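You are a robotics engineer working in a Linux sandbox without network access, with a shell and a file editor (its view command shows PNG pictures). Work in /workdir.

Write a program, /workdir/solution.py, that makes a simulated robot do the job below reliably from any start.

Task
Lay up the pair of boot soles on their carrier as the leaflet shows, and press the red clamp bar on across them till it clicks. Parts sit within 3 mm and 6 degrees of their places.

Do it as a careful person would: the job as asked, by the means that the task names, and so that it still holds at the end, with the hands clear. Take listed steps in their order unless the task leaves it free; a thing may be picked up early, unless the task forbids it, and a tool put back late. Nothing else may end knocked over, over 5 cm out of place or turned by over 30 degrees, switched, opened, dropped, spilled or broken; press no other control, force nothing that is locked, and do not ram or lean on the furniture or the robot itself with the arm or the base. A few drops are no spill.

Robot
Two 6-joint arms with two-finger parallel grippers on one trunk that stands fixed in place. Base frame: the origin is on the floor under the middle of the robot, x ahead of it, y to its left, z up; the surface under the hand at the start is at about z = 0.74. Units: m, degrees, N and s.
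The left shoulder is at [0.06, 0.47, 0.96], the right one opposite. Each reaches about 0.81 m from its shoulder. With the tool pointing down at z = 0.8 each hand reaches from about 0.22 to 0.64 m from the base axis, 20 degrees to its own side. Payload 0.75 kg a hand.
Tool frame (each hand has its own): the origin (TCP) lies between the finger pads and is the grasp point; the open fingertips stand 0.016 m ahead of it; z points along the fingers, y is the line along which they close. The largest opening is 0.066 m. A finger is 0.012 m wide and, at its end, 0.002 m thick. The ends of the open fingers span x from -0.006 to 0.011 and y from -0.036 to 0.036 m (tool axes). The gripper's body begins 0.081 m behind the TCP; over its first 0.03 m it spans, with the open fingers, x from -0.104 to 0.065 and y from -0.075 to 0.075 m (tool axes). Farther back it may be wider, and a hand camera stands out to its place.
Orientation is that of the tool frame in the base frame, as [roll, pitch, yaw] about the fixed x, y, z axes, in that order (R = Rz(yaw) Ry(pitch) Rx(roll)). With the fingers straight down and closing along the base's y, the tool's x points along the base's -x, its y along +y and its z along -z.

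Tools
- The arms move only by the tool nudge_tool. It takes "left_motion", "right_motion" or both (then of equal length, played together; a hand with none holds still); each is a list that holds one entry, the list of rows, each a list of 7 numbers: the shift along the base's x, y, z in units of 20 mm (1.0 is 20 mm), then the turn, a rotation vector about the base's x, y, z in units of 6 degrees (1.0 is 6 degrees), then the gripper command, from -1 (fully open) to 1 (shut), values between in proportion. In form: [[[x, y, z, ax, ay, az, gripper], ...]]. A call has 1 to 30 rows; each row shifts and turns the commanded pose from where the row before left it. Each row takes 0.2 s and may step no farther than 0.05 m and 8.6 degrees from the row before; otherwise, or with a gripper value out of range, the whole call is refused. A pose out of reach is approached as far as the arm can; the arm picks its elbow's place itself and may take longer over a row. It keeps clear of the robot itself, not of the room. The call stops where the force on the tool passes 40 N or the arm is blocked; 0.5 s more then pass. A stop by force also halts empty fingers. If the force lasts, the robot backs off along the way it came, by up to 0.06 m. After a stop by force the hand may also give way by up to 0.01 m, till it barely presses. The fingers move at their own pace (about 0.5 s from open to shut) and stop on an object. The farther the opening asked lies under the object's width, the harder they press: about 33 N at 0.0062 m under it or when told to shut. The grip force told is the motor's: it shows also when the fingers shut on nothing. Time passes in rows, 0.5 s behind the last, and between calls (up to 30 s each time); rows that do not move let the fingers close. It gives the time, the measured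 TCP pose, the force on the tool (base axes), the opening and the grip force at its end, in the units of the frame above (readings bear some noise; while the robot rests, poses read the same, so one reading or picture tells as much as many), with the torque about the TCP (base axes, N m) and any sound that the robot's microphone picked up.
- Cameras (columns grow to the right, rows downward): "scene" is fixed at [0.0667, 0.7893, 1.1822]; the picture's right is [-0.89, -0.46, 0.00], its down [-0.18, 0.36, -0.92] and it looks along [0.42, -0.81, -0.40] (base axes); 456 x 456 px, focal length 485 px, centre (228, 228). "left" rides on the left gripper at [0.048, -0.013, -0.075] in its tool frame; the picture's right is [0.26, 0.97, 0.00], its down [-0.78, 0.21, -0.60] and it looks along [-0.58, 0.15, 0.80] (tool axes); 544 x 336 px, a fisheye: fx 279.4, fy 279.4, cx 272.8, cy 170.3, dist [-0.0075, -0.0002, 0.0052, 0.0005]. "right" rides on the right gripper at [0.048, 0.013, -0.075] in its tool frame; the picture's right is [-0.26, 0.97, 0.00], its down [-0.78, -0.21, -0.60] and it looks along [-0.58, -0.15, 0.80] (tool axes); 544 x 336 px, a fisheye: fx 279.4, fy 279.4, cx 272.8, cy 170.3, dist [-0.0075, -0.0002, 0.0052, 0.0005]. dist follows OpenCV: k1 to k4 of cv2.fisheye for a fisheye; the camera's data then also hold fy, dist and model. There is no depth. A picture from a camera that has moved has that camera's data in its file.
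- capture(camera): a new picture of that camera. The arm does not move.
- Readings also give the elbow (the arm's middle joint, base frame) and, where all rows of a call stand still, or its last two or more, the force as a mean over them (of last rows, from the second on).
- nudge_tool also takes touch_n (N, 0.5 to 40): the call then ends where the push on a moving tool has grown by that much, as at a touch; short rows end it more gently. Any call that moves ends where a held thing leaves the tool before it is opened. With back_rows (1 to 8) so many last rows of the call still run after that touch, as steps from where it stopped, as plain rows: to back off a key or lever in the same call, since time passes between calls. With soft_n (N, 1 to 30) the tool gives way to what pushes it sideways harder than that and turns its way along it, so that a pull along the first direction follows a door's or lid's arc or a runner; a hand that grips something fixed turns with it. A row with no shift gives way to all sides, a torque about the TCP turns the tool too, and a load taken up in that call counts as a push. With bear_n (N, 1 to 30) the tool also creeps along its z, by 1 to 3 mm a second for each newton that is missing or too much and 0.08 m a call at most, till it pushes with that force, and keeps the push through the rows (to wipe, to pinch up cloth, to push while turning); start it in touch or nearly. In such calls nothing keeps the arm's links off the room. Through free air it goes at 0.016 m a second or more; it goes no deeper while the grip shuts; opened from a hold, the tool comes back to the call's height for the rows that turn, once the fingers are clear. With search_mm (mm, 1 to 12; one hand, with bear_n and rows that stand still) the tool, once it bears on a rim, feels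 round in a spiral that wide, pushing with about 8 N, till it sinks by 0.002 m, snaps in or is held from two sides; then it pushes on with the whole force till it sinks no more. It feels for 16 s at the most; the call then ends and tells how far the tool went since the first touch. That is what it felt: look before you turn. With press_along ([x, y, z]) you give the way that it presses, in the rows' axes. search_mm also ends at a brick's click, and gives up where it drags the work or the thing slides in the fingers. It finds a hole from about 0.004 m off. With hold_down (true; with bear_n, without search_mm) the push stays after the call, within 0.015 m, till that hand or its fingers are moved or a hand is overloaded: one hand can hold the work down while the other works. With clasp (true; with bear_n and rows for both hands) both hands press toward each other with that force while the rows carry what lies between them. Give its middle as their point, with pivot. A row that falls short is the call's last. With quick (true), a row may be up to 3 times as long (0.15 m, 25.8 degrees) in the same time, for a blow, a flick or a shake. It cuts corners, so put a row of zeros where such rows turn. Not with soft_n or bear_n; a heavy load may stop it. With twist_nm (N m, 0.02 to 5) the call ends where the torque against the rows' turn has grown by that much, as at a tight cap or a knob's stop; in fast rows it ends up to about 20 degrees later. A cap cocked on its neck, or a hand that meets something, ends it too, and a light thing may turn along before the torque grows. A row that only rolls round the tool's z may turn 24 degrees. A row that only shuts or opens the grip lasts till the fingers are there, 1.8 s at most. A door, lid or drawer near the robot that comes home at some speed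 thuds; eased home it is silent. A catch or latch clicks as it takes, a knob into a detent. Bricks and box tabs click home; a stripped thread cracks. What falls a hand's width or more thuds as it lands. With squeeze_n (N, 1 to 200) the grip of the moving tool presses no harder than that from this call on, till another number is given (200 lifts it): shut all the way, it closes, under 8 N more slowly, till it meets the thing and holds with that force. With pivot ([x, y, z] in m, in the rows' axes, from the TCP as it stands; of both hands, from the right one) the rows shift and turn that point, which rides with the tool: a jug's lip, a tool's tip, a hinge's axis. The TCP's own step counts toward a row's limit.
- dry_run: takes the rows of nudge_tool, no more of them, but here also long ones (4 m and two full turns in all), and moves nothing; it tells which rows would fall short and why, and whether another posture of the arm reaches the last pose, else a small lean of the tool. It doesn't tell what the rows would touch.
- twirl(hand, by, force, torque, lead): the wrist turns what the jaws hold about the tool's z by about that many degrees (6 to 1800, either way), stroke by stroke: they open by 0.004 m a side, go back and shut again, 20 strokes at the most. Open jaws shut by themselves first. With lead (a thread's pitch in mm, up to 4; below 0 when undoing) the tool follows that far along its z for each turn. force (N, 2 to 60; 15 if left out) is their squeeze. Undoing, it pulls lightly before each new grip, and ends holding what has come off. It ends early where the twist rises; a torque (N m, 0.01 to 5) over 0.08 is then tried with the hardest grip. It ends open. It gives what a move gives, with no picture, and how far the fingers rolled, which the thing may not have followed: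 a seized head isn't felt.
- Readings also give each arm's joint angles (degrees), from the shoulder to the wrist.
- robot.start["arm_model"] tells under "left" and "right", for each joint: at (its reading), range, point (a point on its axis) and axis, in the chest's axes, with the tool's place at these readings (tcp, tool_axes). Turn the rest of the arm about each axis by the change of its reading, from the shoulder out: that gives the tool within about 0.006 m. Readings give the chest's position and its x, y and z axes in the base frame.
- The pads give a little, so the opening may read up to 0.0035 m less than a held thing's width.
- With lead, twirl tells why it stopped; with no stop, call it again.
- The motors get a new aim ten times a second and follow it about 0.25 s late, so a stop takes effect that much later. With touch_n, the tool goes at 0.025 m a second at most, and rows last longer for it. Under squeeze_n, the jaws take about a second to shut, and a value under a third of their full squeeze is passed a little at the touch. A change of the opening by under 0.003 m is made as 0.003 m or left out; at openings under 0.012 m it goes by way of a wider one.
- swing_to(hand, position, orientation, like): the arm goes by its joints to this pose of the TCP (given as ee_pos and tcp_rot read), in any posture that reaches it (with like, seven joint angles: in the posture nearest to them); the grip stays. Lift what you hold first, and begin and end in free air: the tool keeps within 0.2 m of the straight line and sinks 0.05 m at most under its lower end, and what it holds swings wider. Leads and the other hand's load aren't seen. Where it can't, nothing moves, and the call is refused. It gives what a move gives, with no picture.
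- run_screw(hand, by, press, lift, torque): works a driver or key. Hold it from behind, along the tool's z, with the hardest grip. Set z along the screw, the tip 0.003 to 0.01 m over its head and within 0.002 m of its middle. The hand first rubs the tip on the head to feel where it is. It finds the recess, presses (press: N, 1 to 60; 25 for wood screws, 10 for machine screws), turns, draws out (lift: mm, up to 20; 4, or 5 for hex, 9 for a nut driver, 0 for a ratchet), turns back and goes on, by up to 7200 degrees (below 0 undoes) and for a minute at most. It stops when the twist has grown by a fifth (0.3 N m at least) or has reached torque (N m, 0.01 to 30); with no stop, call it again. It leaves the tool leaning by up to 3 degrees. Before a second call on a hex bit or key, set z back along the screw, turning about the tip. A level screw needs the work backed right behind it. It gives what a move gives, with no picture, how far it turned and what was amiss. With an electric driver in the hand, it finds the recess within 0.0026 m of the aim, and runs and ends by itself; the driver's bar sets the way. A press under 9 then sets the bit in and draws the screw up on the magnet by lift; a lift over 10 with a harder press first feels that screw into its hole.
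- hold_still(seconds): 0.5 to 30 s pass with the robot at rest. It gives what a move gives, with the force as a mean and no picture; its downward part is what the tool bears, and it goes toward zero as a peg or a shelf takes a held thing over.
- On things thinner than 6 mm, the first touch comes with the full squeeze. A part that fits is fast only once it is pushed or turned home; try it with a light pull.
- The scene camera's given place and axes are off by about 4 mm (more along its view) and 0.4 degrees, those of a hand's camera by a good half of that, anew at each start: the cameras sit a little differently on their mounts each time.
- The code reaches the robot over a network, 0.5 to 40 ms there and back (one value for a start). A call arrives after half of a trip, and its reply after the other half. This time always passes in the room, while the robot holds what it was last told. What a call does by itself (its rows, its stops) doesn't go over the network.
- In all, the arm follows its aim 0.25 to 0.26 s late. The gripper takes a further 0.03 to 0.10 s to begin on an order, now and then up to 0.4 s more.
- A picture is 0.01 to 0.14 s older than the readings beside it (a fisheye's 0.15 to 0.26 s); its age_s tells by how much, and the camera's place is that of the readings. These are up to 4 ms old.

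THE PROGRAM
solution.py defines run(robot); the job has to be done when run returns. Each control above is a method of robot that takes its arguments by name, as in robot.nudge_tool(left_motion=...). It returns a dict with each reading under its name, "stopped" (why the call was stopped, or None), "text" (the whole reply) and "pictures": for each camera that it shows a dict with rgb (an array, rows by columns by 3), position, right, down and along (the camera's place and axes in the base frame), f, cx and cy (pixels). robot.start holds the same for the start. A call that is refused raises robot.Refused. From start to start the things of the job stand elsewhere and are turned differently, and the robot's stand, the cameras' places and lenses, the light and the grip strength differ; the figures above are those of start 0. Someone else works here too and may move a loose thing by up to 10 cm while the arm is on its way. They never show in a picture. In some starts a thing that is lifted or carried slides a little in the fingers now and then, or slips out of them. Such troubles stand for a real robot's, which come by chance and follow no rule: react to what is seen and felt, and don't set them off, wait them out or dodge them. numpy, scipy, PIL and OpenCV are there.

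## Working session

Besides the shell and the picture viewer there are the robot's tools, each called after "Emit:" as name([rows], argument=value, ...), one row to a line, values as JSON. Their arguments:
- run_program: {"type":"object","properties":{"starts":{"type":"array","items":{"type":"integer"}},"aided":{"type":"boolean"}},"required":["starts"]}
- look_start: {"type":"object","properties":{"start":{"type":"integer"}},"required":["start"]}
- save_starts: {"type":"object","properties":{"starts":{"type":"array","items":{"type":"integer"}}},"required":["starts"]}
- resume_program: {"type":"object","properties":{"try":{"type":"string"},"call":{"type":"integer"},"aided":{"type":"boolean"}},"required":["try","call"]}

Start 0 reads:
clock: 0.0
left_ee_pos: [0.2744, 0.095, 1.082]
left_tcp_rot: [179.4, -0.3, 179.9]
left_force: [-0.2, -0.4, 0.1]
left_wrist_torque: [0.02, -0.02, -0.02]
left_finger_gap: 0.066
left_gripper_force: 0.2
left_joint angles: [60.3, 15.7, 0.0, 64.9, 0.0, 100.1, 60.2]
left_elbow: [0.129, 0.3501, 1.233]
right_ee_pos: [0.3719, -0.1906, 1.0184]
right_tcp_rot: [-179.6, -0.6, -179.9]
right_force: [0.7, -0.8, 0.2]
right_wrist_torque: [0.01, 0.02, 0.0]
right_finger_gap: 0.066
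right_gripper_force: 0.0
right_joint angles: [41.8, 12.3, 0.0, 81.9, 0.1, 86.5, 41.6]
right_elbow: [0.151, -0.389, 1.2401]
chest position: [0.0001, -0.0, 0.96]
chest axes: [[1.0, 0.0, 0.0], [0.0, 1.0, 0.0], [0.0, 0.0, 1.0]]
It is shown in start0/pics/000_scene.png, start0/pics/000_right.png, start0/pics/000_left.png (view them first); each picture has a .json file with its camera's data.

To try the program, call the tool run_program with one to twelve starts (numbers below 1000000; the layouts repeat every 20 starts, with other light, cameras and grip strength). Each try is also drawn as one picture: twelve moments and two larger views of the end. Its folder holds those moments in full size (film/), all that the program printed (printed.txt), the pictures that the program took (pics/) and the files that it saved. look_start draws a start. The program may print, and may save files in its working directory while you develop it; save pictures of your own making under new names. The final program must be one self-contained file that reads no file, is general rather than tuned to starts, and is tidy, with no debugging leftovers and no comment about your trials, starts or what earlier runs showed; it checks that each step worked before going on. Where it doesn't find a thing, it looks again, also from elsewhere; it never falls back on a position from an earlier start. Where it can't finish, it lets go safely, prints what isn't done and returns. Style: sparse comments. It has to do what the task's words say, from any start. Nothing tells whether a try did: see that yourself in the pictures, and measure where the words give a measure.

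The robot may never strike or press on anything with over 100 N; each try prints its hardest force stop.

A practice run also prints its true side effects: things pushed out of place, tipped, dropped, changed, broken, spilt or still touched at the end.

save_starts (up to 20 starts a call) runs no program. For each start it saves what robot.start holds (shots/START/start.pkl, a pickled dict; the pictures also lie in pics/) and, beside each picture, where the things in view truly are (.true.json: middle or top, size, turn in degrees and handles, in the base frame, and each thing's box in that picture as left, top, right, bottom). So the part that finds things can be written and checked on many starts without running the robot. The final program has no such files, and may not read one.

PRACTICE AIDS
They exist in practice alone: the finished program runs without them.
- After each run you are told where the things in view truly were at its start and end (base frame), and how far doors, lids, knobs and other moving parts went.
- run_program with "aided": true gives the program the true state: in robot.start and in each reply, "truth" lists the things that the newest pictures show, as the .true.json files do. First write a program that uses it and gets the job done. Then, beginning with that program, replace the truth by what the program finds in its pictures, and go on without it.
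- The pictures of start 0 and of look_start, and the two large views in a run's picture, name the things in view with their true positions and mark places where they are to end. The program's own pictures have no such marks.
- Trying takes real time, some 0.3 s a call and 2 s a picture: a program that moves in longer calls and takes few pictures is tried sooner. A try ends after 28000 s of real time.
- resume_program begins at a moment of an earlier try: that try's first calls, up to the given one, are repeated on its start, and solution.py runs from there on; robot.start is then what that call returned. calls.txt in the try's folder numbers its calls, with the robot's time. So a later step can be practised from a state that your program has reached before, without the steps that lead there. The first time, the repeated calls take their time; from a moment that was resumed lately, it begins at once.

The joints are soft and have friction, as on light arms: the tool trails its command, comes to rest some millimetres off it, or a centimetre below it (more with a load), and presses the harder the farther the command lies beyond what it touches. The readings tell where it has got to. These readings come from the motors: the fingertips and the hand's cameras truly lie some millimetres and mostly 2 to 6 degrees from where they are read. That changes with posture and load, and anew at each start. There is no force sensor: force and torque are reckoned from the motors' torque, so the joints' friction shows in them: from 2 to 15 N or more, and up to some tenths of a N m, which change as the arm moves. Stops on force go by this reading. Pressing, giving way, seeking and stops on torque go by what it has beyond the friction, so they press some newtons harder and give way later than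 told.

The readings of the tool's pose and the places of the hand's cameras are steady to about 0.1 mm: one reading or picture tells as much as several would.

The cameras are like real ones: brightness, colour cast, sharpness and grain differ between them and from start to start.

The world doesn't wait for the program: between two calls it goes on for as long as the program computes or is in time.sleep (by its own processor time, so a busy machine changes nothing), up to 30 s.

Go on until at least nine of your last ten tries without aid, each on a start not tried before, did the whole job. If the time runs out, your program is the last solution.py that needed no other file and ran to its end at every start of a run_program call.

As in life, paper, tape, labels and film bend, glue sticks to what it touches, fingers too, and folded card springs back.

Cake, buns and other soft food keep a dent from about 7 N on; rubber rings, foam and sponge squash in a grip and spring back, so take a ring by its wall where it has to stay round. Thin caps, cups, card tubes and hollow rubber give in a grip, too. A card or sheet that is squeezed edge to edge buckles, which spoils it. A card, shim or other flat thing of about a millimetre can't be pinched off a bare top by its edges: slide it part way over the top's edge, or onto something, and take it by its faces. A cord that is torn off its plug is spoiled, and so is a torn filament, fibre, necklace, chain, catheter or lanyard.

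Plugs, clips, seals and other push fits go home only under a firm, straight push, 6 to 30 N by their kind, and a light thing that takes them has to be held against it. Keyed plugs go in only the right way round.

```bash
cd /workdir && ls -laR . | head -50 && for f in start0/pics/*.json; do echo $f; cat $f; echo; done; nproc; free -g; python3 -c "import cv2, scipy, numpy; print(cv2.__version__, scipy.__version__, numpy.__version__)"
```

```text
.:
total 16
drwxr-xr-x  4 agent agent 4096 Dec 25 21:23 .
drwxr-xr-x 22 root  root  4096 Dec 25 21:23 ..
drwxr-xr-x  2 agent agent 4096 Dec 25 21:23 pics
drwxr-xr-x  3 agent agent 4096 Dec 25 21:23 start0

./pics:
total 8
drwxr-xr-x 2 agent agent 4096 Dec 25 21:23 .
drwxr-xr-x 4 agent agent 4096 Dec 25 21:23 ..

./start0:
total 12
drwxr-xr-x 3 agent agent 4096 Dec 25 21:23 .
drwxr-xr-x 4 agent agent 4096 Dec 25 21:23 ..
drwxr-xr-x 2 agent agent 4096 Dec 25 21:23 pics

./start0/pics:
total 932
drwxr-xr-x 2 agent agent   4096 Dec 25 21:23 .
drwxr-xr-x 3 agent agent   4096 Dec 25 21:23 ..
-rw-r--r-- 1 agent agent    275 Jan  1  1970 000_left.json
-rw-r--r-- 1 agent agent 297927 Jan  1  1970 000_left.png
-rw-r--r-- 1 agent agent    278 Jan  1  1970 000_right.json
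-rw-r--r-- 1 agent agent 277206 Jan  1  1970 000_right.png
-rw-r--r-- 1 agent agent    198 Jan  1  1970 000_scene.json
-rw-r--r-- 1 agent agent 352345 Jan  1  1970 000_scene.png
start0/pics/000_left.json
{"position": [0.2266, 0.0816, 1.1565], "right": [-0.2562, 0.9666, 0.0114], "down": [0.7792, 0.1996, 0.5941], "along": [0.5719, 0.1611, -0.8043], "f": 279.4, "cx": 272.8, "cy": 170.3, "fy": 279.4, "dist": [-0.0075, -0.0002, 0.0052, 0.0005], "model": "fisheye", "age_s": 0.201}
start0/pics/000_right.json
{"position": [0.3246, -0.1769, 1.0941], "right": [0.2527, 0.9675, -0.0096], "down": [0.7829, -0.1987, 0.5897], "along": [0.5686, -0.1565, -0.8076], "f": 279.4, "cx": 272.8, "cy": 170.3, "fy": 279.4, "dist": [-0.0075, -0.0002, 0.0052, 0.0005], "model": "fisheye", "age_s": 0.194}
start0/pics/000_scene.json
{"position": [0.0667, 0.7893, 1.1822], "right": [-0.8896, -0.4568, 0.0], "down": [-0.1841, 0.3586, -0.9151], "along": [0.418, -0.8141, -0.4031], "f": 484.9, "cx": 228.0, "cy": 228.0, "age_s": 0.074}
2
               total        used        free      shared  buff/cache   available
Mem:               3           0           3           0           0           3
Swap:              0           0           0
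4.12.0 1.16.1 2.3.5
```

View /workdir/start0/pics/000_scene.png

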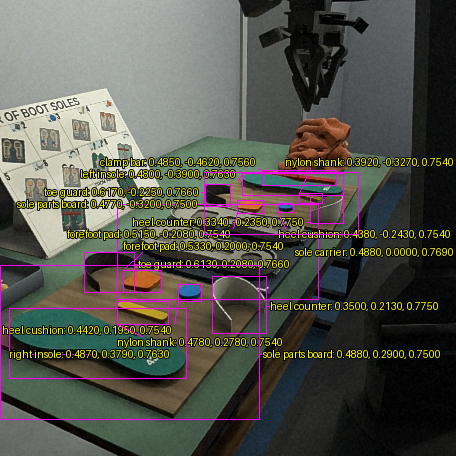

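View /workdir/start0/pics/000_right.png

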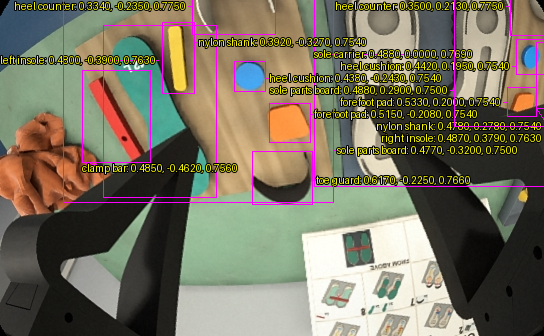

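View /workdir/start0/pics/000_left.png

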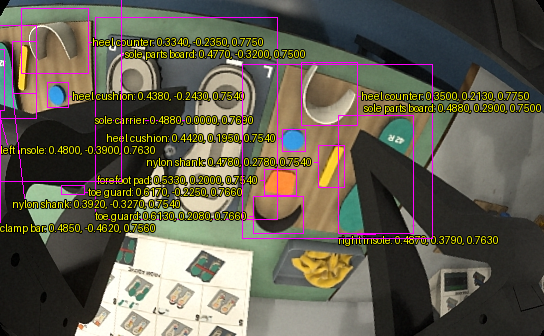

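Emit:
save_starts(starts=[0,1,2,3,4,5,6,7,8,9,10,11,12,13,14,15,16,17,18,19])

```text
shots/0: start.pkl, pics/000_scene.true.json, pics/000_right.true.json, pics/000_left.true.json
shots/1: start.pkl, pics/000_scene.true.json, pics/000_right.true.json, pics/000_left.true.json
shots/2: start.pkl, pics/000_scene.true.json, pics/000_right.true.json, pics/000_left.true.json
shots/3: start.pkl, pics/000_scene.true.json, pics/000_right.true.json, pics/000_left.true.json
shots/4: start.pkl, pics/000_scene.true.json, pics/000_right.true.json, pics/000_left.true.json
shots/5: start.pkl, pics/000_scene.true.json, pics/000_right.true.json, pics/000_left.true.json
shots/6: start.pkl, pics/000_scene.true.json, pics/000_right.true.json, pics/000_left.true.json
shots/7: start.pkl, pics/000_scene.true.json, pics/000_right.true.json, pics/000_left.true.json
shots/8: start.pkl, pics/000_scene.true.json, pics/000_right.true.json, pics/000_left.true.json
shots/9: start.pkl, pics/000_scene.true.json, pics/000_right.true.json, pics/000_left.true.json
shots/10: start.pkl, pics/000_scene.true.json, pics/000_right.true.json, pics/000_left.true.json
shots/11: start.pkl, pics/000_scene.true.json, pics/000_right.true.json, pics/000_left.true.json
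shots/12: start.pkl, pics/000_scene.true.json, pics/000_right.true.json, pics/000_left.true.json
shots/13: start.pkl, pics/000_scene.true.json, pics/000_right.true.json, pics/000_left.true.json
shots/14: start.pkl, pics/000_scene.true.json, pics/000_right.true.json, pics/000_left.true.json
shots/15: start.pkl, pics/000_scene.true.json, pics/000_right.true.json, pics/000_left.true.json
shots/16: start.pkl, pics/000_scene.true.json, pics/000_right.true.json, pics/000_left.true.json
shots/17: start.pkl, pics/000_scene.true.json, pics/000_right.true.json, pics/000_left.true.json
shots/18: start.pkl, pics/000_scene.true.json, pics/000_right.true.json, pics/000_left.true.json
shots/19: start.pkl, pics/000_scene.true.json, pics/000_right.true.json, pics/000_left.true.json
```

```bash
cd /workdir && ls -R shots/0; for f in shots/0/pics/*.true.json; do echo $f; cat $f; echo; done; python3 -c "
import pickle
d=pickle.load(open('shots/0/start.pkl','rb'))
for k,v in d.items():
    if k=='pictures':
        for c,p in v.items(): print(c,{a:(b.shape if a=='rgb' else b) for a,b in p.items()})
    else: print(k,':',v)
"
```

```text
shots/0:
pics
start.pkl

shots/0/pics:
000_left.json
000_left.png
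000_left.true.json
000_right.json
000_right.png
000_right.true.json
000_scene.json
000_scene.png
000_scene.true.json
shots/0/pics/000_left.true.json
{"time_s": 0.0, "things": [{"name": "sole carrier", "centre": [0.488, 0.0, 0.769], "size": [0.27, 0.33, 0.058], "yaw": -90.0, "tilt": 0, "foot_top_z": [0.74, 0.798], "box": [95, 17, 277, 219]}, {"name": "heel counter", "centre": [0.35, 0.213, 0.775], "size": [0.078, 0.064, 0.052], "yaw": 71.0, "tilt": 0, "foot_top_z": [0.749, 0.801], "box": [301, 62, 357, 125]}, {"name": "toe guard", "centre": [0.613, 0.208, 0.766], "size": [0.098, 0.06, 0.034], "yaw": -90.0, "tilt": 0, "foot_top_z": [0.749, 0.783], "box": [253, 196, 303, 233]}, {"name": "heel cushion", "centre": [0.442, 0.195, 0.754], "size": [0.038, 0.038, 0.01], "yaw": -113.0, "tilt": 0, "foot_top_z": [0.749, 0.759], "box": [282, 129, 305, 151]}, {"name": "nylon shank", "centre": [0.478, 0.278, 0.754], "size": [0.018, 0.09, 0.01], "yaw": -90.0, "tilt": 0, "foot_top_z": [0.749, 0.759], "box": [318, 145, 344, 187]}, {"name": "forefoot pad", "centre": [0.533, 0.2, 0.754], "size": [0.056, 0.052, 0.01], "yaw": -90.0, "tilt": 0, "foot_top_z": [0.749, 0.759], "box": [264, 169, 296, 195]}, {"name": "left insole", "centre": [0.48, -0.39, 0.763], "size": [0.094, 0.281, 0.005], "yaw": -87.0, "tilt": 0, "foot_top_z": [0.761, 0.766], "box": [-22, 25, 36, 118]}, {"name": "heel counter", "centre": [0.334, -0.235, 0.775], "size": [0.078, 0.064, 0.052], "yaw": -85.0, "tilt": 0, "foot_top_z": [0.749, 0.801], "box": [21, 8, 88, 73]}, {"name": "toe guard", "centre": [0.617, -0.225, 0.766], "size": [0.098, 0.06, 0.034], "yaw": -69.0, "tilt": 0, "foot_top_z": [0.749, 0.783], "box": [61, 185, 84, 194]}, {"name": "heel cushion", "centre": [0.438, -0.243, 0.754], "size": [0.038, 0.038, 0.01], "yaw":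 78.0, "tilt": 0, "foot_top_z": [0.749, 0.759], "box": [47, 82, 68, 107]}, {"name": "nylon shank", "centre": [0.392, -0.327, 0.754], "size": [0.018, 0.09, 0.01], "yaw": -104.0, "tilt": 0, "foot_top_z": [0.749, 0.759], "box": [12, 41, 36, 93]}, {"name": "forefoot pad", "centre": [0.515, -0.208, 0.754], "size": [0.056, 0.052, 0.01], "yaw": -87.0, "tilt": 0, "foot_top_z": [0.749, 0.759]}, {"name": "right insole", "centre": [0.487, 0.379, 0.763], "size": [0.094, 0.281, 0.005], "yaw": -90.0, "tilt": 0, "foot_top_z": [0.761, 0.766], "box": [338, 115, 413, 233]}, {"name": "clamp bar", "centre": [0.485, -0.462, 0.756], "size": [0.21, 0.024, 0.014], "yaw": -177.0, "tilt": 0, "foot_top_z": [0.749, 0.763], "box": [-33, 49, 4, 110]}, {"name": "sole parts board", "centre": [0.477, -0.32, 0.75], "size": [0.32, 0.33, 0.021], "yaw": -87.0, "tilt": 0, "foot_top_z": [0.74, 0.761], "box": [-45, -29, 121, 181]}, {"name": "sole parts board", "centre": [0.488, 0.29, 0.75], "size": [0.28, 0.33, 0.021], "yaw": -90.0, "tilt": 0, "foot_top_z": [0.74, 0.761], "box": [242, 64, 432, 238]}]}
shots/0/pics/000_right.true.json
{"time_s": 0.0, "things": [{"name": "sole carrier", "centre": [0.488, 0.0, 0.769], "size": [0.27, 0.33, 0.058], "yaw": -90.0, "tilt": 0, "foot_top_z": [0.74, 0.798], "box": [314, -74, 545, 186]}, {"name": "heel counter", "centre": [0.35, 0.213, 0.775], "size": [0.078, 0.064, 0.052], "yaw": 71.0, "tilt": 0, "foot_top_z": [0.749, 0.801], "box": [510, -46, 572, 35]}, {"name": "toe guard", "centre": [0.613, 0.208, 0.766], "size": [0.098, 0.06, 0.034], "yaw": -90.0, "tilt": 0, "foot_top_z": [0.749, 0.783]}, {"name": "heel cushion", "centre": [0.442, 0.195, 0.754], "size": [0.038, 0.038, 0.01], "yaw": -113.0, "tilt": 0, "foot_top_z": [0.749, 0.759], "box": [516, 39, 544, 74]}, {"name":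 "nylon shank", "centre": [0.478, 0.278, 0.754], "size": [0.018, 0.09, 0.01], "yaw": -90.0, "tilt": 0, "foot_top_z": [0.749, 0.759], "box": [536, 42, 574, 108]}, {"name": "forefoot pad", "centre": [0.533, 0.2, 0.754], "size": [0.056, 0.052, 0.01], "yaw": -90.0, "tilt": 0, "foot_top_z": [0.749, 0.759], "box": [507, 87, 536, 116]}, {"name": "left insole", "centre": [0.48, -0.39, 0.763], "size": [0.094, 0.281, 0.005], "yaw": -87.0, "tilt": 0, "foot_top_z": [0.761, 0.766], "box": [103, 25, 216, 197]}, {"name": "heel counter", "centre": [0.334, -0.235, 0.775], "size": [0.078, 0.064, 0.052], "yaw": -85.0, "tilt": 0, "foot_top_z": [0.749, 0.801], "box": [192, -33, 275, 34]}, {"name": "toe guard", "centre": [0.617, -0.225, 0.766], "size": [0.098, 0.06, 0.034], "yaw": -69.0, "tilt": 0, "foot_top_z": [0.749, 0.783], "box": [252, 151, 312, 204]}, {"name": "heel cushion", "centre": [0.438, -0.243, 0.754], "size": [0.038, 0.038, 0.01], "yaw": 78.0, "tilt": 0, "foot_top_z": [0.749, 0.759], "box": [234, 61, 265, 91]}, {"name": "nylon shank", "centre": [0.392, -0.327, 0.754], "size": [0.018, 0.09, 0.01], "yaw": -104.0, "tilt": 0, "foot_top_z": [0.749, 0.759], "box": [162, 22, 194, 93]}, {"name": "forefoot pad", "centre": [0.515, -0.208, 0.754], "size": [0.056, 0.052, 0.01], "yaw": -87.0, "tilt": 0, "foot_top_z": [0.749, 0.759], "box": [269, 103, 310, 142]}, {"name": "right insole", "centre": [0.487, 0.379, 0.763], "size": [0.094, 0.281, 0.005], "yaw": -90.0, "tilt": 0, "foot_top_z": [0.761, 0.766], "box": [562, 59, 586, 106]}, {"name": "clamp bar", "centre": [0.485, -0.462, 0.756], "size": [0.21, 0.024, 0.014], "yaw": -177.0, "tilt": 0, "foot_top_z": [0.749, 0.763], "box": [82, 70, 150, 162]}, {"name": "sole parts board", "centre": [0.477, -0.32, 0.75], "size": [0.32, 0.33, 0.021], "yaw":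 -87.0, "tilt": 0, "foot_top_z": [0.74, 0.761], "box": [63, -38, 333, 202]}, {"name": "sole parts board", "centre": [0.488, 0.29, 0.75], "size": [0.28, 0.33, 0.021], "yaw": -90.0, "tilt": 0, "foot_top_z": [0.74, 0.761], "box": [454, -63, 589, 126]}]}
shots/0/pics/000_scene.true.json
{"time_s": 0.0, "things": [{"name": "sole carrier", "centre": [0.488, 0.0, 0.769], "size": [0.27, 0.33, 0.058], "yaw": -90.0, "tilt": 0, "foot_top_z": [0.74, 0.798], "box": [117, 204, 318, 299]}, {"name": "heel counter", "centre": [0.35, 0.213, 0.775], "size": [0.078, 0.064, 0.052], "yaw": 71.0, "tilt": 0, "foot_top_z": [0.749, 0.801], "box": [212, 276, 266, 333]}, {"name": "toe guard", "centre": [0.613, 0.208, 0.766], "size": [0.098, 0.06, 0.034], "yaw": -90.0, "tilt": 0, "foot_top_z": [0.749, 0.783], "box": [84, 252, 134, 292]}, {"name": "heel cushion", "centre": [0.442, 0.195, 0.754], "size": [0.038, 0.038, 0.01], "yaw": -113.0, "tilt": 0, "foot_top_z": [0.749, 0.759], "box": [178, 284, 201, 301]}, {"name": "nylon shank", "centre": [0.478, 0.278, 0.754], "size": [0.018, 0.09, 0.01], "yaw": -90.0, "tilt": 0, "foot_top_z": [0.749, 0.759], "box": [117, 301, 168, 324]}, {"name": "forefoot pad", "centre": [0.533, 0.2, 0.754], "size": [0.056, 0.052, 0.01], "yaw": -90.0, "tilt": 0, "foot_top_z": [0.749, 0.759], "box": [123, 270, 161, 292]}, {"name": "left insole", "centre": [0.48, -0.39, 0.763], "size": [0.094, 0.281, 0.005], "yaw": -87.0, "tilt": 0, "foot_top_z": [0.761, 0.766], "box": [242, 173, 343, 195]}, {"name": "heel counter", "centre": [0.334, -0.235, 0.775], "size": [0.078, 0.064, 0.052], "yaw": -85.0, "tilt": 0, "foot_top_z": [0.749, 0.801], "box": [310, 195, 343, 223]}, {"name": "toe guard", "centre": [0.617, -0.225, 0.766], "size": [0.098, 0.06, 0.034], "yaw": -69.0, "tilt": 0, "foot_top_z":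 [0.749, 0.783], "box": [205, 184, 230, 206]}, {"name": "heel cushion", "centre": [0.438, -0.243, 0.754], "size": [0.038, 0.038, 0.01], "yaw": 78.0, "tilt": 0, "foot_top_z": [0.749, 0.759], "box": [278, 203, 293, 212]}, {"name": "nylon shank", "centre": [0.392, -0.327, 0.754], "size": [0.018, 0.09, 0.01], "yaw": -104.0, "tilt": 0, "foot_top_z": [0.749, 0.759], "box": [299, 193, 322, 203]}, {"name": "forefoot pad", "centre": [0.515, -0.208, 0.754], "size": [0.056, 0.052, 0.01], "yaw": -87.0, "tilt": 0, "foot_top_z": [0.749, 0.759], "box": [237, 200, 263, 213]}, {"name": "right insole", "centre": [0.487, 0.379, 0.763], "size": [0.094, 0.281, 0.005], "yaw": -90.0, "tilt": 0, "foot_top_z": [0.761, 0.766], "box": [9, 308, 186, 378]}, {"name": "clamp bar", "centre": [0.485, -0.462, 0.756], "size": [0.21, 0.024, 0.014], "yaw": -177.0, "tilt": 0, "foot_top_z": [0.749, 0.763], "box": [262, 170, 336, 185]}, {"name": "sole parts board", "centre": [0.477, -0.32, 0.75], "size": [0.32, 0.33, 0.021], "yaw": -87.0, "tilt": 0, "foot_top_z": [0.74, 0.761], "box": [204, 172, 358, 234]}, {"name": "sole parts board", "centre": [0.488, 0.29, 0.75], "size": [0.28, 0.33, 0.021], "yaw": -90.0, "tilt": 0, "foot_top_z": [0.74, 0.761], "box": [0, 265, 259, 419]}]}
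stopped : None
text : clock: 0.0
left_ee_pos: [0.2744, 0.095, 1.082]
left_tcp_rot: [179.4, -0.3, 179.9]
left_force: [-0.2, -0.4, 0.1]
left_wrist_torque: [0.02, -0.02, -0.02]
left_finger_gap: 0.066
left_gripper_force: 0.2
left_joint angles: [60.3, 15.7, 0.0, 64.9, 0.0, 100.1, 60.2]
left_elbow: [0.129, 0.3501, 1.233]
right_ee_pos: [0.3719, -0.1906, 1.0184]
right_tcp_rot: [-179.6, -0.6, -179.9]
right_force: [0.7, -0.8, 0.2]
right_wrist_torque: [0.01, 0.02, 0.0]
right_finger_gap: 0.066
right_gripper_force: 0.0
right_joint angles: [41.8, 12.3, 0.0, 81.9, 0.1, 86.5, 41.6]
right_elbow: [0.151, -0.389, 1.2401]
chest position: [0.0001, -0.0, 0.96]
chest axes: [[1.0, 0.0, 0.0], [0.0, 1.0, 0.0], [0.0, 0.0, 1.0]]
clock : 0.0
left_ee_pos : [0.2744, 0.095, 1.082]
left_tcp_rot : [179.4, -0.3, 179.9]
left_force : [-0.2, -0.4, 0.1]
left_wrist_torque : [0.02, -0.02, -0.02]
left_finger_gap : 0.066
left_gripper_force : 0.2
left_joint angles : [60.3, 15.7, 0.0, 64.9, 0.0, 100.1, 60.2]
left_elbow : [0.129, 0.3501, 1.233]
right_ee_pos : [0.3719, -0.1906, 1.0184]
right_tcp_rot : [-179.6, -0.6, -179.9]
right_force : [0.7, -0.8, 0.2]
right_wrist_torque : [0.01, 0.02, 0.0]
right_finger_gap : 0.066
right_gripper_force : 0.0
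right_joint angles : [41.8, 12.3, 0.0, 81.9, 0.1, 86.5, 41.6]
right_elbow : [0.151, -0.389, 1.2401]
chest position : [0.0001, -0.0, 0.96]
chest axes : [[1.0, 0.0, 0.0], [0.0, 1.0, 0.0], [0.0, 0.0, 1.0]]
scene {'position': array([0.0667, 0.7893, 1.1822]), 'right': array([-0.8896, -0.4568,  0.    ]), 'down': array([-0.1841,  0.3586, -0.9151]), 'along': array([ 0.418 , -0.8141, -0.4031]), 'f': 484.9, 'cx': 228.0, 'cy': 228.0, 'age_s': 0.074, 'rgb': (456, 456, 3)}
right {'position': array([ 0.3246, -0.1769,  1.0941]), 'right': array([ 0.2527,  0.9675, -0.0096]), 'down': array([ 0.7829, -0.1987,  0.5897]), 'along': array([ 0.5686, -0.1565, -0.8076]), 'f': 279.4, 'cx': 272.8, 'cy': 170.3, 'fy': 279.4, 'dist': array([-0.0075, -0.0002,  0.0052,  0.0005]), 'model': 'fisheye', 'age_s': 0.194, 'rgb': (336, 544, 3)}
left {'position': array([0.2266, 0.0816, 1.1565]), 'right': array([-0.2562,  0.9666,  0.0114]), 'down': array([0.7792, 0.1996, 0.5941]), 'along': array([ 0.5719,  0.1611, -0.8043]), 'f': 279.4, 'cx': 272.8, 'cy': 170.3, 'fy': 279.4, 'dist': array([-0.0075, -0.0002,  0.0052,  0.0005]), 'model': 'fisheye', 'age_s': 0.201, 'rgb': (336, 544, 3)}
arm_model : {'left': {'at': [60.27, 15.67, 0.0, 64.9, -0.03, 100.11, 60.16], 'range': [[-175.0, 175.0], [-104.0, 70.0], [0.0, 0.0], [2.0, 178.0], [-175.0, 175.0], [-105.0, 126.0], [-175.0, 175.0]], 'point': [[0.06, 0.47, -0.048], [0.06, 0.47, 0.0], [0.06, 0.47, 0.0], [0.1286, 0.3498, 0.2728], [0.2265, 0.1785, 0.3055], [0.2754, 0.0928, 0.3219], [0.2748, 0.094, 0.2171]], 'axis': [[0.0, 0.0, -1.0], [0.8684, 0.4959, 0.0], [0.0, 0.0, 0.0], [0.8684, 0.4959, 0.0], [-0.4892, 0.8566, -0.1637], [0.8683, 0.496, 0.0005], [0.0054, -0.0106, 0.9999]], 'slides': [False, False, False, False, False, False, False], 'tcp': [0.2744, 0.095, 0.1221], 'tool_axes':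 [[-1.0, 0.0009, 0.0046], [0.001, 0.9999, 0.0106], [-0.0046, 0.0106, -0.9999]]}, 'right': {'at': [41.82, 12.33, 0.0, 81.93, 0.11, 86.46, 41.64], 'range': [[-175.0, 175.0], [-104.0, 70.0], [0.0, 0.0], [2.0, 178.0], [-175.0, 175.0], [-105.0, 126.0], [-175.0, 175.0]], 'point': [[0.06, -0.47, -0.0481], [0.06, -0.47, 0.0], [0.06, -0.47, 0.0], [0.1511, -0.3885, 0.2804], [0.2997, -0.2555, 0.2655], [0.3741, -0.189, 0.2581], [0.3729, -0.1898, 0.1534]], 'axis': [[0.0, 0.0, 1.0], [-0.6668, 0.7453, 0.0], [0.0, 0.0, 0.0], [-0.6668, 0.7453, 0.0], [0.7432, 0.6649, -0.0742], [-0.6667, 0.7454, 0.0019], [-0.0106, -0.0069, -0.9999]], 'slides': [False, False, False, False, False, False, False], 'tcp': [0.372, -0.1904, 0.0584], 'tool_axes': [[-1.0, -0.0022, 0.0098], [-0.0023, 1.0, -0.0069], [-0.0098, -0.0069, -0.9999]]}}
```

```bash
cd /workdir && mkdir -p v && python3 -c "
import cv2, numpy as np
for c in ['scene','left','right']:
    im=cv2.imread(f'shots/0/pics/000_{c}.png')
    cv2.imwrite(f'v/s0_{c}.png', cv2.resize(im,None,fx=2.5,fy=2.5,interpolation=cv2.INTER_CUBIC))
"
```

```text
(no output)
```

View /workdir/v/s0_scene.png

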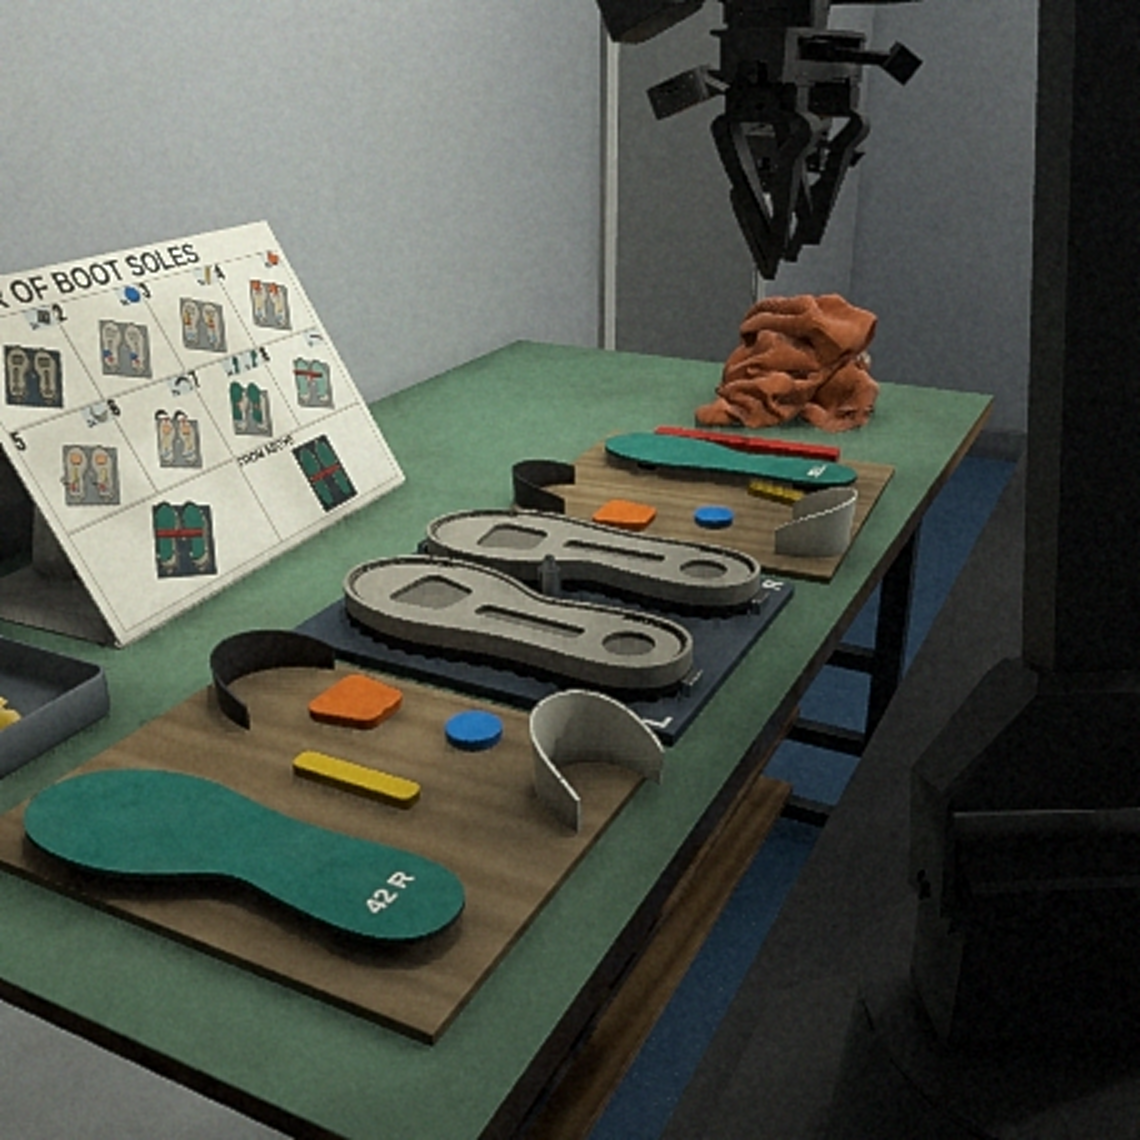

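View /workdir/v/s0_left.png

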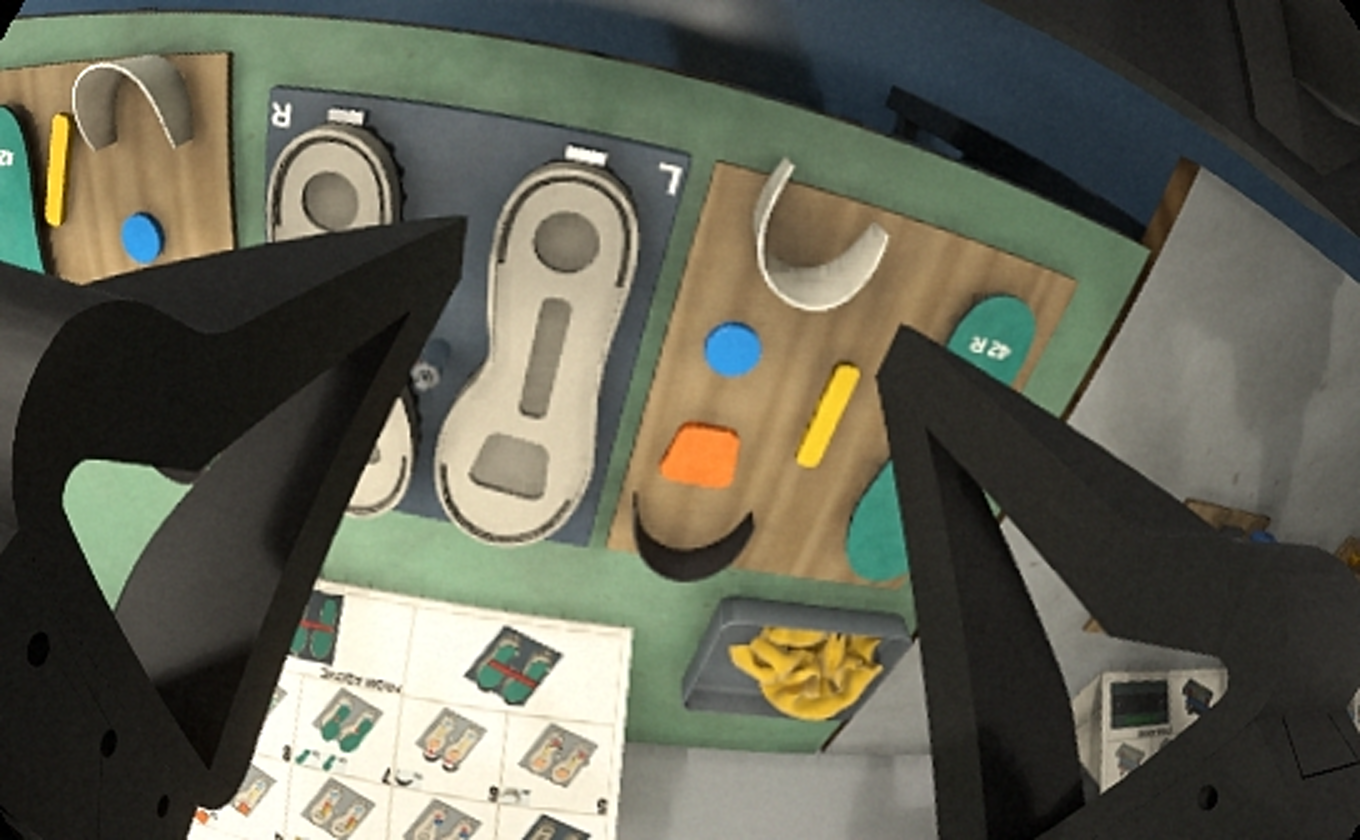

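View /workdir/v/s0_right.png

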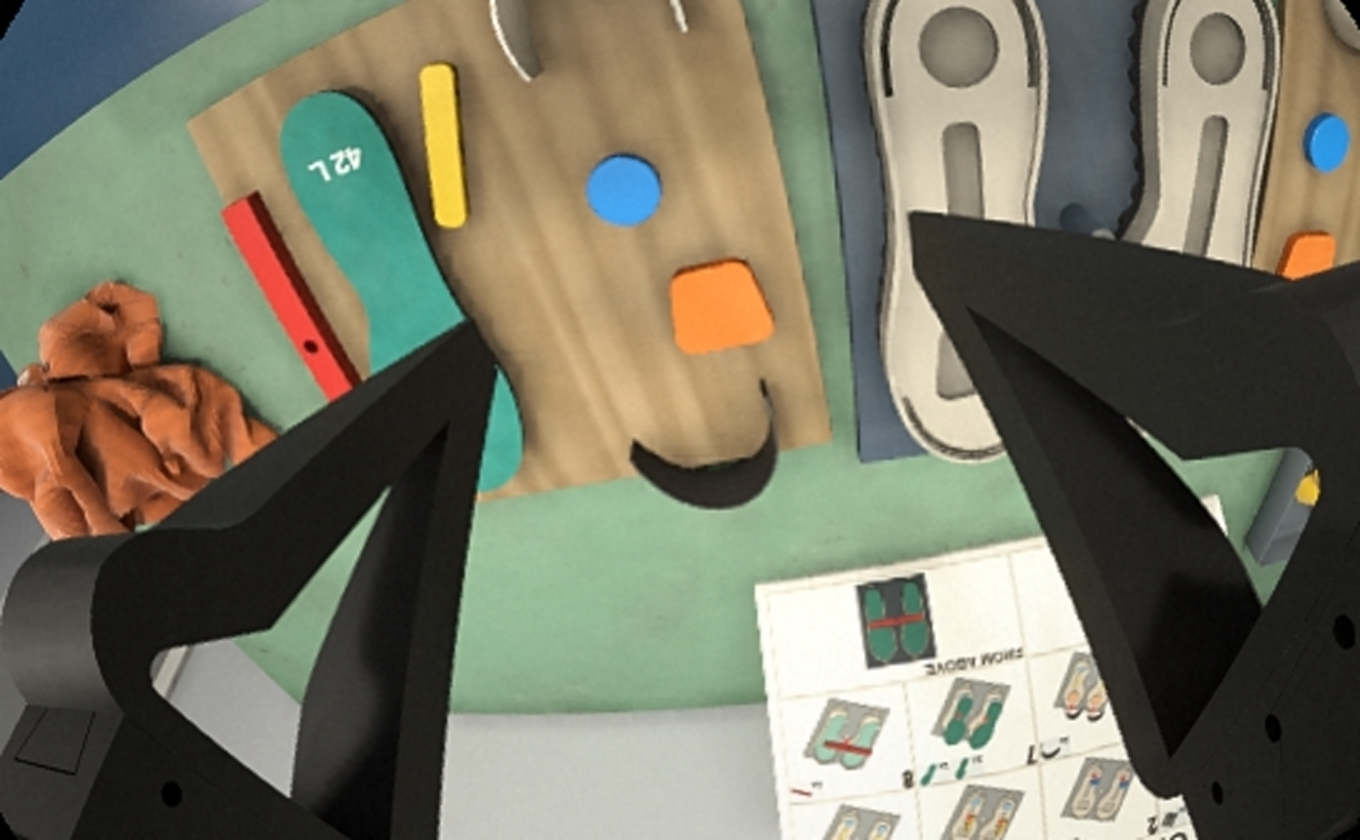

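```bash
cd /workdir && python3 -c "
import json,glob
for s in range(20):
    seen={}
    for c in ['scene','left','right']:
        for t in json.load(open(f'shots/{s}/pics/000_{c}.true.json'))['things']:
            seen[(t['name'],tuple(t['centre']))]=t
    print('--- start',s)
    print('; '.join(f\"{t['name']} {t['centre'][0]:.3f},{t['centre'][1]:.3f} {t['yaw']:.0f}\" for k,t in sorted(seen.items(), key=lambda kv:(kv[0][1][1]>0,kv[0][0]))))
sz=set()
for s in range(20):
    for c in ['scene','left','right']:
        for t in json.load(open(f'shots/{s}/pics/000_{c}.true.json'))['things']:
            sz.add((t['name'],tuple(t['size']),tuple(t['foot_top_z']),t['tilt']))
for x in sorted(sz): print(x)
"
python3 -c "
import cv2, numpy as np
ims=[cv2.imread(f'shots/{s}/pics/000_scene.png') for s in range(20)]
print(set(i.shape for i in ims))
ims=[cv2.resize(i,(380,380),interpolation=cv2.INTER_AREA) for i in ims]
cv2.imwrite('v/all_scene.png', np.vstack([np.hstack(ims[i*5:i*5+5]) for i in range(4)]))
"
```

```text
--- start 0
clamp bar 0.485,-0.462 -177; forefoot pad 0.515,-0.208 -87; heel counter 0.334,-0.235 -85; heel cushion 0.438,-0.243 78; left insole 0.480,-0.390 -87; nylon shank 0.392,-0.327 -104; sole carrier 0.488,0.000 -90; sole parts board 0.477,-0.320 -87; toe guard 0.617,-0.225 -69; forefoot pad 0.533,0.200 -90; heel counter 0.350,0.213 71; heel cushion 0.442,0.195 -113; nylon shank 0.478,0.278 -90; right insole 0.487,0.379 -90; sole parts board 0.488,0.290 -90; toe guard 0.613,0.208 -90
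--- start 1
clamp bar 0.573,-0.514 -178; forefoot pad 0.619,-0.246 -176; heel counter 0.430,-0.272 78; heel cushion 0.532,-0.279 85; left insole 0.537,-0.429 -90; nylon shank 0.528,-0.328 -90; sole carrier 0.538,-0.050 -90; sole parts board 0.538,-0.360 -90; toe guard 0.714,-0.285 -98; forefoot pad 0.583,0.150 -90; heel counter 0.396,0.161 35; heel cushion 0.498,0.131 -25; nylon shank 0.560,0.228 -94; right insole 0.537,0.329 -90; sole parts board 0.538,0.240 -90; toe guard 0.690,0.163 176
--- start 2
clamp bar 0.488,-0.452 -180; forefoot pad 0.541,-0.244 165; heel counter 0.320,-0.196 99; heel cushion 0.458,-0.195 -90; left insole 0.488,-0.379 -90; nylon shank 0.454,-0.289 -173; sole carrier 0.488,0.000 -90; sole parts board 0.488,-0.310 -90; toe guard 0.660,-0.200 177; forefoot pad 0.532,0.211 170; heel counter 0.306,0.216 90; heel cushion 0.433,0.175 -123; nylon shank 0.505,0.285 119; right insole 0.487,0.379 -90; sole parts board 0.488,0.290 -90; toe guard 0.613,0.208 -90
--- start 3
clamp bar 0.500,-0.363 -1; forefoot pad 0.533,-0.100 -90; heel counter 0.377,-0.150 -178; heel cushion 0.430,-0.077 -42; left insole 0.487,-0.279 -90; nylon shank 0.652,-0.220 172; sole parts board 0.488,-0.210 -90; toe guard 0.613,-0.108 -90; forefoot pad 0.533,0.300 -90; heel counter 0.342,0.300 -149; heel cushion 0.449,0.280 79; nylon shank 0.494,0.377 117; right insole 0.487,0.479 -90; sole carrier 0.488,0.100 -90; sole parts board 0.488,0.390 -90; toe guard 0.632,0.324 -73
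--- start 4
clamp bar 0.497,-0.513 177; forefoot pad 0.554,-0.263 -93; heel counter 0.352,-0.256 33; heel cushion 0.479,-0.255 -93; left insole 0.500,-0.440 -93; nylon shank 0.534,-0.386 -93; sole carrier 0.488,-0.050 -90; sole parts board 0.504,-0.371 -93; toe guard 0.661,-0.245 177; forefoot pad 0.533,0.150 -90; heel counter 0.330,0.181 -173; heel cushion 0.458,0.145 -90; nylon shank 0.478,0.228 -90; right insole 0.487,0.329 -90; sole parts board 0.488,0.240 -90; toe guard 0.613,0.158 -90
--- start 5
clamp bar 0.488,-0.402 -180; forefoot pad 0.533,-0.150 -90; heel counter 0.324,-0.173 18; heel cushion 0.428,-0.140 110; left insole 0.488,-0.329 -90; nylon shank 0.436,-0.239 -122; sole parts board 0.488,-0.260 -90; toe guard 0.661,-0.160 -100; forefoot pad 0.533,0.250 -90; heel counter 0.357,0.295 6; heel cushion 0.458,0.245 -90; nylon shank 0.478,0.328 -90; right insole 0.487,0.429 -90; sole carrier 0.488,0.050 -90; sole parts board 0.488,0.340 -90; toe guard 0.613,0.258 -90
--- start 6
clamp bar 0.550,-0.409 -179; forefoot pad 0.590,-0.156 -89; heel counter 0.411,-0.162 -167; heel cushion 0.525,-0.192 -54; left insole 0.548,-0.336 -89; nylon shank 0.442,-0.275 86; toe guard 0.693,-0.175 117; forefoot pad 0.583,0.250 -90; heel counter 0.413,0.271 76; heel cushion 0.508,0.245 -90; nylon shank 0.528,0.328 -90; right insole 0.537,0.429 -90; sole carrier 0.538,0.050 -90; sole parts board 0.538,0.340 -90; toe guard 0.663,0.258 -90
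--- start 7
clamp bar 0.438,-0.452 -180; forefoot pad 0.483,-0.200 -90; heel counter 0.324,-0.237 -78; heel cushion 0.408,-0.195 -90; left insole 0.437,-0.379 -90; nylon shank 0.458,-0.261 85; sole carrier 0.438,0.000 -90; sole parts board 0.438,-0.310 -90; toe guard 0.616,-0.232 47; forefoot pad 0.483,0.200 -90; heel counter 0.318,0.205 -90; heel cushion 0.408,0.195 -90; nylon shank 0.471,0.276 84; right insole 0.437,0.379 -90; sole parts board 0.438,0.290 -90; toe guard 0.563,0.208 -90
--- start 8
clamp bar 0.590,-0.475 -174; forefoot pad 0.606,-0.220 -84; heel counter 0.443,-0.243 -84; heel cushion 0.543,-0.210 23; left insole 0.581,-0.403 -84; nylon shank 0.482,-0.335 46; sole carrier 0.538,0.000 -90; sole parts board 0.574,-0.334 -84; toe guard 0.687,-0.219 -84; forefoot pad 0.591,0.207 -90; heel counter 0.405,0.237 -18; heel cushion 0.514,0.183 -94; nylon shank 0.550,0.271 105; right insole 0.545,0.386 -90; sole parts board 0.546,0.297 -90; toe guard 0.671,0.215 -90
--- start 9
clamp bar 0.488,-0.452 -180; forefoot pad 0.533,-0.200 -90; heel counter 0.350,-0.220 52; heel cushion 0.465,-0.219 -80; left insole 0.487,-0.379 -90; nylon shank 0.469,-0.301 -160; sole carrier 0.488,0.000 -90; sole parts board 0.488,-0.310 -90; toe guard 0.627,-0.252 12; forefoot pad 0.533,0.200 -90; heel counter 0.320,0.202 166; heel cushion 0.458,0.195 -90; nylon shank 0.478,0.278 -90; right insole 0.487,0.379 -90; sole parts board 0.488,0.290 -90; toe guard 0.613,0.208 -90
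--- start 10
clamp bar 0.488,-0.402 -180; forefoot pad 0.533,-0.150 -90; heel counter 0.334,-0.150 -1; heel cushion 0.470,-0.143 83; left insole 0.488,-0.329 -90; nylon shank 0.412,-0.248 57; sole parts board 0.488,-0.260 -90; toe guard 0.622,-0.202 68; forefoot pad 0.533,0.250 -90; heel counter 0.368,0.255 -90; heel cushion 0.440,0.231 156; nylon shank 0.506,0.332 50; right insole 0.487,0.429 -90; sole carrier 0.488,0.050 -90; sole parts board 0.488,0.340 -90; toe guard 0.636,0.298 -77
--- start 11
clamp bar 0.489,-0.459 -180; forefoot pad 0.535,-0.219 72; heel counter 0.337,-0.225 176; heel cushion 0.444,-0.223 -64; left insole 0.488,-0.386 -90; nylon shank 0.478,-0.285 -90; sole carrier 0.488,0.000 -90; sole parts board 0.488,-0.317 -90; toe guard 0.641,-0.221 1; forefoot pad 0.533,0.200 -90; heel counter 0.364,0.239 -136; heel cushion 0.458,0.195 -90; nylon shank 0.478,0.278 -90; right insole 0.487,0.379 -90; sole parts board 0.488,0.290 -90; toe guard 0.613,0.208 -90
--- start 12
clamp bar 0.488,-0.452 -180; forefoot pad 0.564,-0.228 -4; heel counter 0.368,-0.205 -90; heel cushion 0.458,-0.195 -90; left insole 0.488,-0.379 -90; nylon shank 0.392,-0.303 135; sole carrier 0.488,0.000 -90; sole parts board 0.488,-0.310 -90; toe guard 0.671,-0.216 134; forefoot pad 0.533,0.200 -90; heel counter 0.316,0.229 -57; heel cushion 0.458,0.195 -90; nylon shank 0.524,0.299 66; right insole 0.487,0.379 -90; sole parts board 0.488,0.290 -90; toe guard 0.613,0.208 -90
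--- start 13
clamp bar 0.538,-0.452 -180; forefoot pad 0.583,-0.200 -90; heel counter 0.418,-0.205 -90; heel cushion 0.515,-0.175 127; left insole 0.537,-0.379 -90; nylon shank 0.549,-0.282 -135; sole carrier 0.538,0.000 -90; toe guard 0.705,-0.247 72; forefoot pad 0.583,0.200 -90; heel counter 0.401,0.231 149; heel cushion 0.508,0.195 -90; nylon shank 0.528,0.278 -90; right insole 0.537,0.379 -90; sole parts board 0.538,0.290 -90; toe guard 0.663,0.208 -90
--- start 14
clamp bar 0.507,-0.571 -175; forefoot pad 0.531,-0.316 -85; heel counter 0.367,-0.334 -85; heel cushion 0.437,-0.312 -175; left insole 0.500,-0.498 -85; nylon shank 0.508,-0.390 114; sole carrier 0.488,-0.100 -90; sole parts board 0.495,-0.429 -85; toe guard 0.611,-0.317 -85; forefoot pad 0.533,0.100 -90; heel counter 0.326,0.162 117; heel cushion 0.458,0.095 -90; nylon shank 0.491,0.174 120; right insole 0.487,0.279 -90; sole parts board 0.488,0.190 -90; toe guard 0.636,0.115 -94
--- start 15
clamp bar 0.488,-0.352 -180; forefoot pad 0.533,-0.100 -90; heel counter 0.334,-0.111 -77; heel cushion 0.418,-0.129 -15; left insole 0.487,-0.279 -90; nylon shank 0.478,-0.178 -90; sole parts board 0.488,-0.210 -90; toe guard 0.647,-0.146 -47; forefoot pad 0.533,0.300 -90; heel counter 0.341,0.334 -112; heel cushion 0.458,0.295 -90; nylon shank 0.488,0.394 -121; right insole 0.487,0.479 -90; sole carrier 0.488,0.100 -90; sole parts board 0.488,0.390 -90; toe guard 0.613,0.308 -90
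--- start 16
clamp bar 0.511,-0.529 14; forefoot pad 0.498,-0.268 -81; heel counter 0.301,-0.287 22; heel cushion 0.423,-0.275 -81; left insole 0.482,-0.452 -81; nylon shank 0.531,-0.373 -98; sole carrier 0.438,-0.050 -90; sole parts board 0.471,-0.384 -81; toe guard 0.612,-0.253 -176; forefoot pad 0.483,0.150 -90; heel counter 0.318,0.155 -90; heel cushion 0.393,0.137 -31; nylon shank 0.425,0.243 72; right insole 0.437,0.329 -90; sole parts board 0.438,0.240 -90; toe guard 0.578,0.183 -173
--- start 17
clamp bar 0.604,-0.513 180; forefoot pad 0.651,-0.261 -90; heel counter 0.483,-0.250 -3; heel cushion 0.576,-0.256 -90; left insole 0.604,-0.440 -90; nylon shank 0.535,-0.345 -110; sole carrier 0.588,-0.050 -90; sole parts board 0.605,-0.371 -90; toe guard 0.747,-0.297 -103; forefoot pad 0.633,0.150 -90; heel counter 0.472,0.206 63; heel cushion 0.558,0.145 -90; nylon shank 0.609,0.241 -166; right insole 0.587,0.329 -90; sole parts board 0.588,0.240 -90; toe guard 0.713,0.158 -90
--- start 18
clamp bar 0.577,-0.427 180; forefoot pad 0.622,-0.175 -90; heel counter 0.414,-0.172 11; heel cushion 0.547,-0.170 -90; left insole 0.576,-0.354 -90; nylon shank 0.522,-0.268 131; sole parts board 0.577,-0.285 -90; toe guard 0.703,-0.184 -90; forefoot pad 0.583,0.250 -90; heel counter 0.418,0.255 -90; heel cushion 0.513,0.237 44; nylon shank 0.528,0.328 -90; right insole 0.537,0.429 -90; sole carrier 0.538,0.050 -90; sole parts board 0.538,0.340 -90; toe guard 0.663,0.258 -90
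--- start 19
clamp bar 0.421,-0.528 170; forefoot pad 0.533,-0.250 -90; heel counter 0.325,-0.285 108; heel cushion 0.454,-0.269 -169; left insole 0.487,-0.429 -90; nylon shank 0.440,-0.348 -106; sole carrier 0.488,-0.050 -90; sole parts board 0.488,-0.360 -90; toe guard 0.661,-0.292 -5; forefoot pad 0.533,0.150 -90; heel counter 0.349,0.226 96; heel cushion 0.389,0.129 142; nylon shank 0.525,0.214 75; right insole 0.487,0.329 -90; sole parts board 0.488,0.240 -90; toe guard 0.613,0.158 -90
('clamp bar', (0.21, 0.024, 0.014), (0.74, 0.768), 14)
('clamp bar', (0.21, 0.024, 0.014), (0.749, 0.763), 0)
('forefoot pad', (0.056, 0.052, 0.01), (0.749, 0.759), 0)
('heel counter', (0.078, 0.064, 0.052), (0.733, 0.815), 20)
('heel counter', (0.078, 0.064, 0.052), (0.74, 0.804), 12)
('heel counter', (0.078, 0.064, 0.052), (0.74, 0.807), 9)
('heel counter', (0.078, 0.064, 0.052), (0.74, 0.808), 10)
('heel counter', (0.078, 0.064, 0.052), (0.749, 0.801), 0)
('heel cushion', (0.038, 0.038, 0.01), (0.749, 0.759), 0)
('left insole', (0.094, 0.281, 0.005), (0.761, 0.766), 0)
('nylon shank', (0.018, 0.09, 0.01), (0.749, 0.759), 0)
('right insole', (0.094, 0.281, 0.005), (0.761, 0.766), 0)
('sole carrier', (0.27, 0.33, 0.058), (0.74, 0.798), 0)
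('sole parts board', (0.28, 0.33, 0.021), (0.74, 0.761), 0)
('sole parts board', (0.32, 0.33, 0.021), (0.74, 0.761), 0)
('toe guard', (0.098, 0.06, 0.034), (0.736, 0.792), 18)
('toe guard', (0.098, 0.06, 0.034), (0.737, 0.79), 16)
('toe guard', (0.098, 0.06, 0.034), (0.74, 0.786), 6)
('toe guard', (0.098, 0.06, 0.034), (0.74, 0.787), 7)
('toe guard', (0.098, 0.06, 0.034), (0.74, 0.788), 7)
('toe guard', (0.098, 0.06, 0.034), (0.74, 0.789), 8)
('toe guard', (0.098, 0.06, 0.034), (0.74, 0.79), 9)
('toe guard', (0.098, 0.06, 0.034), (0.749, 0.783), 0)
{(456, 456, 3)}
```

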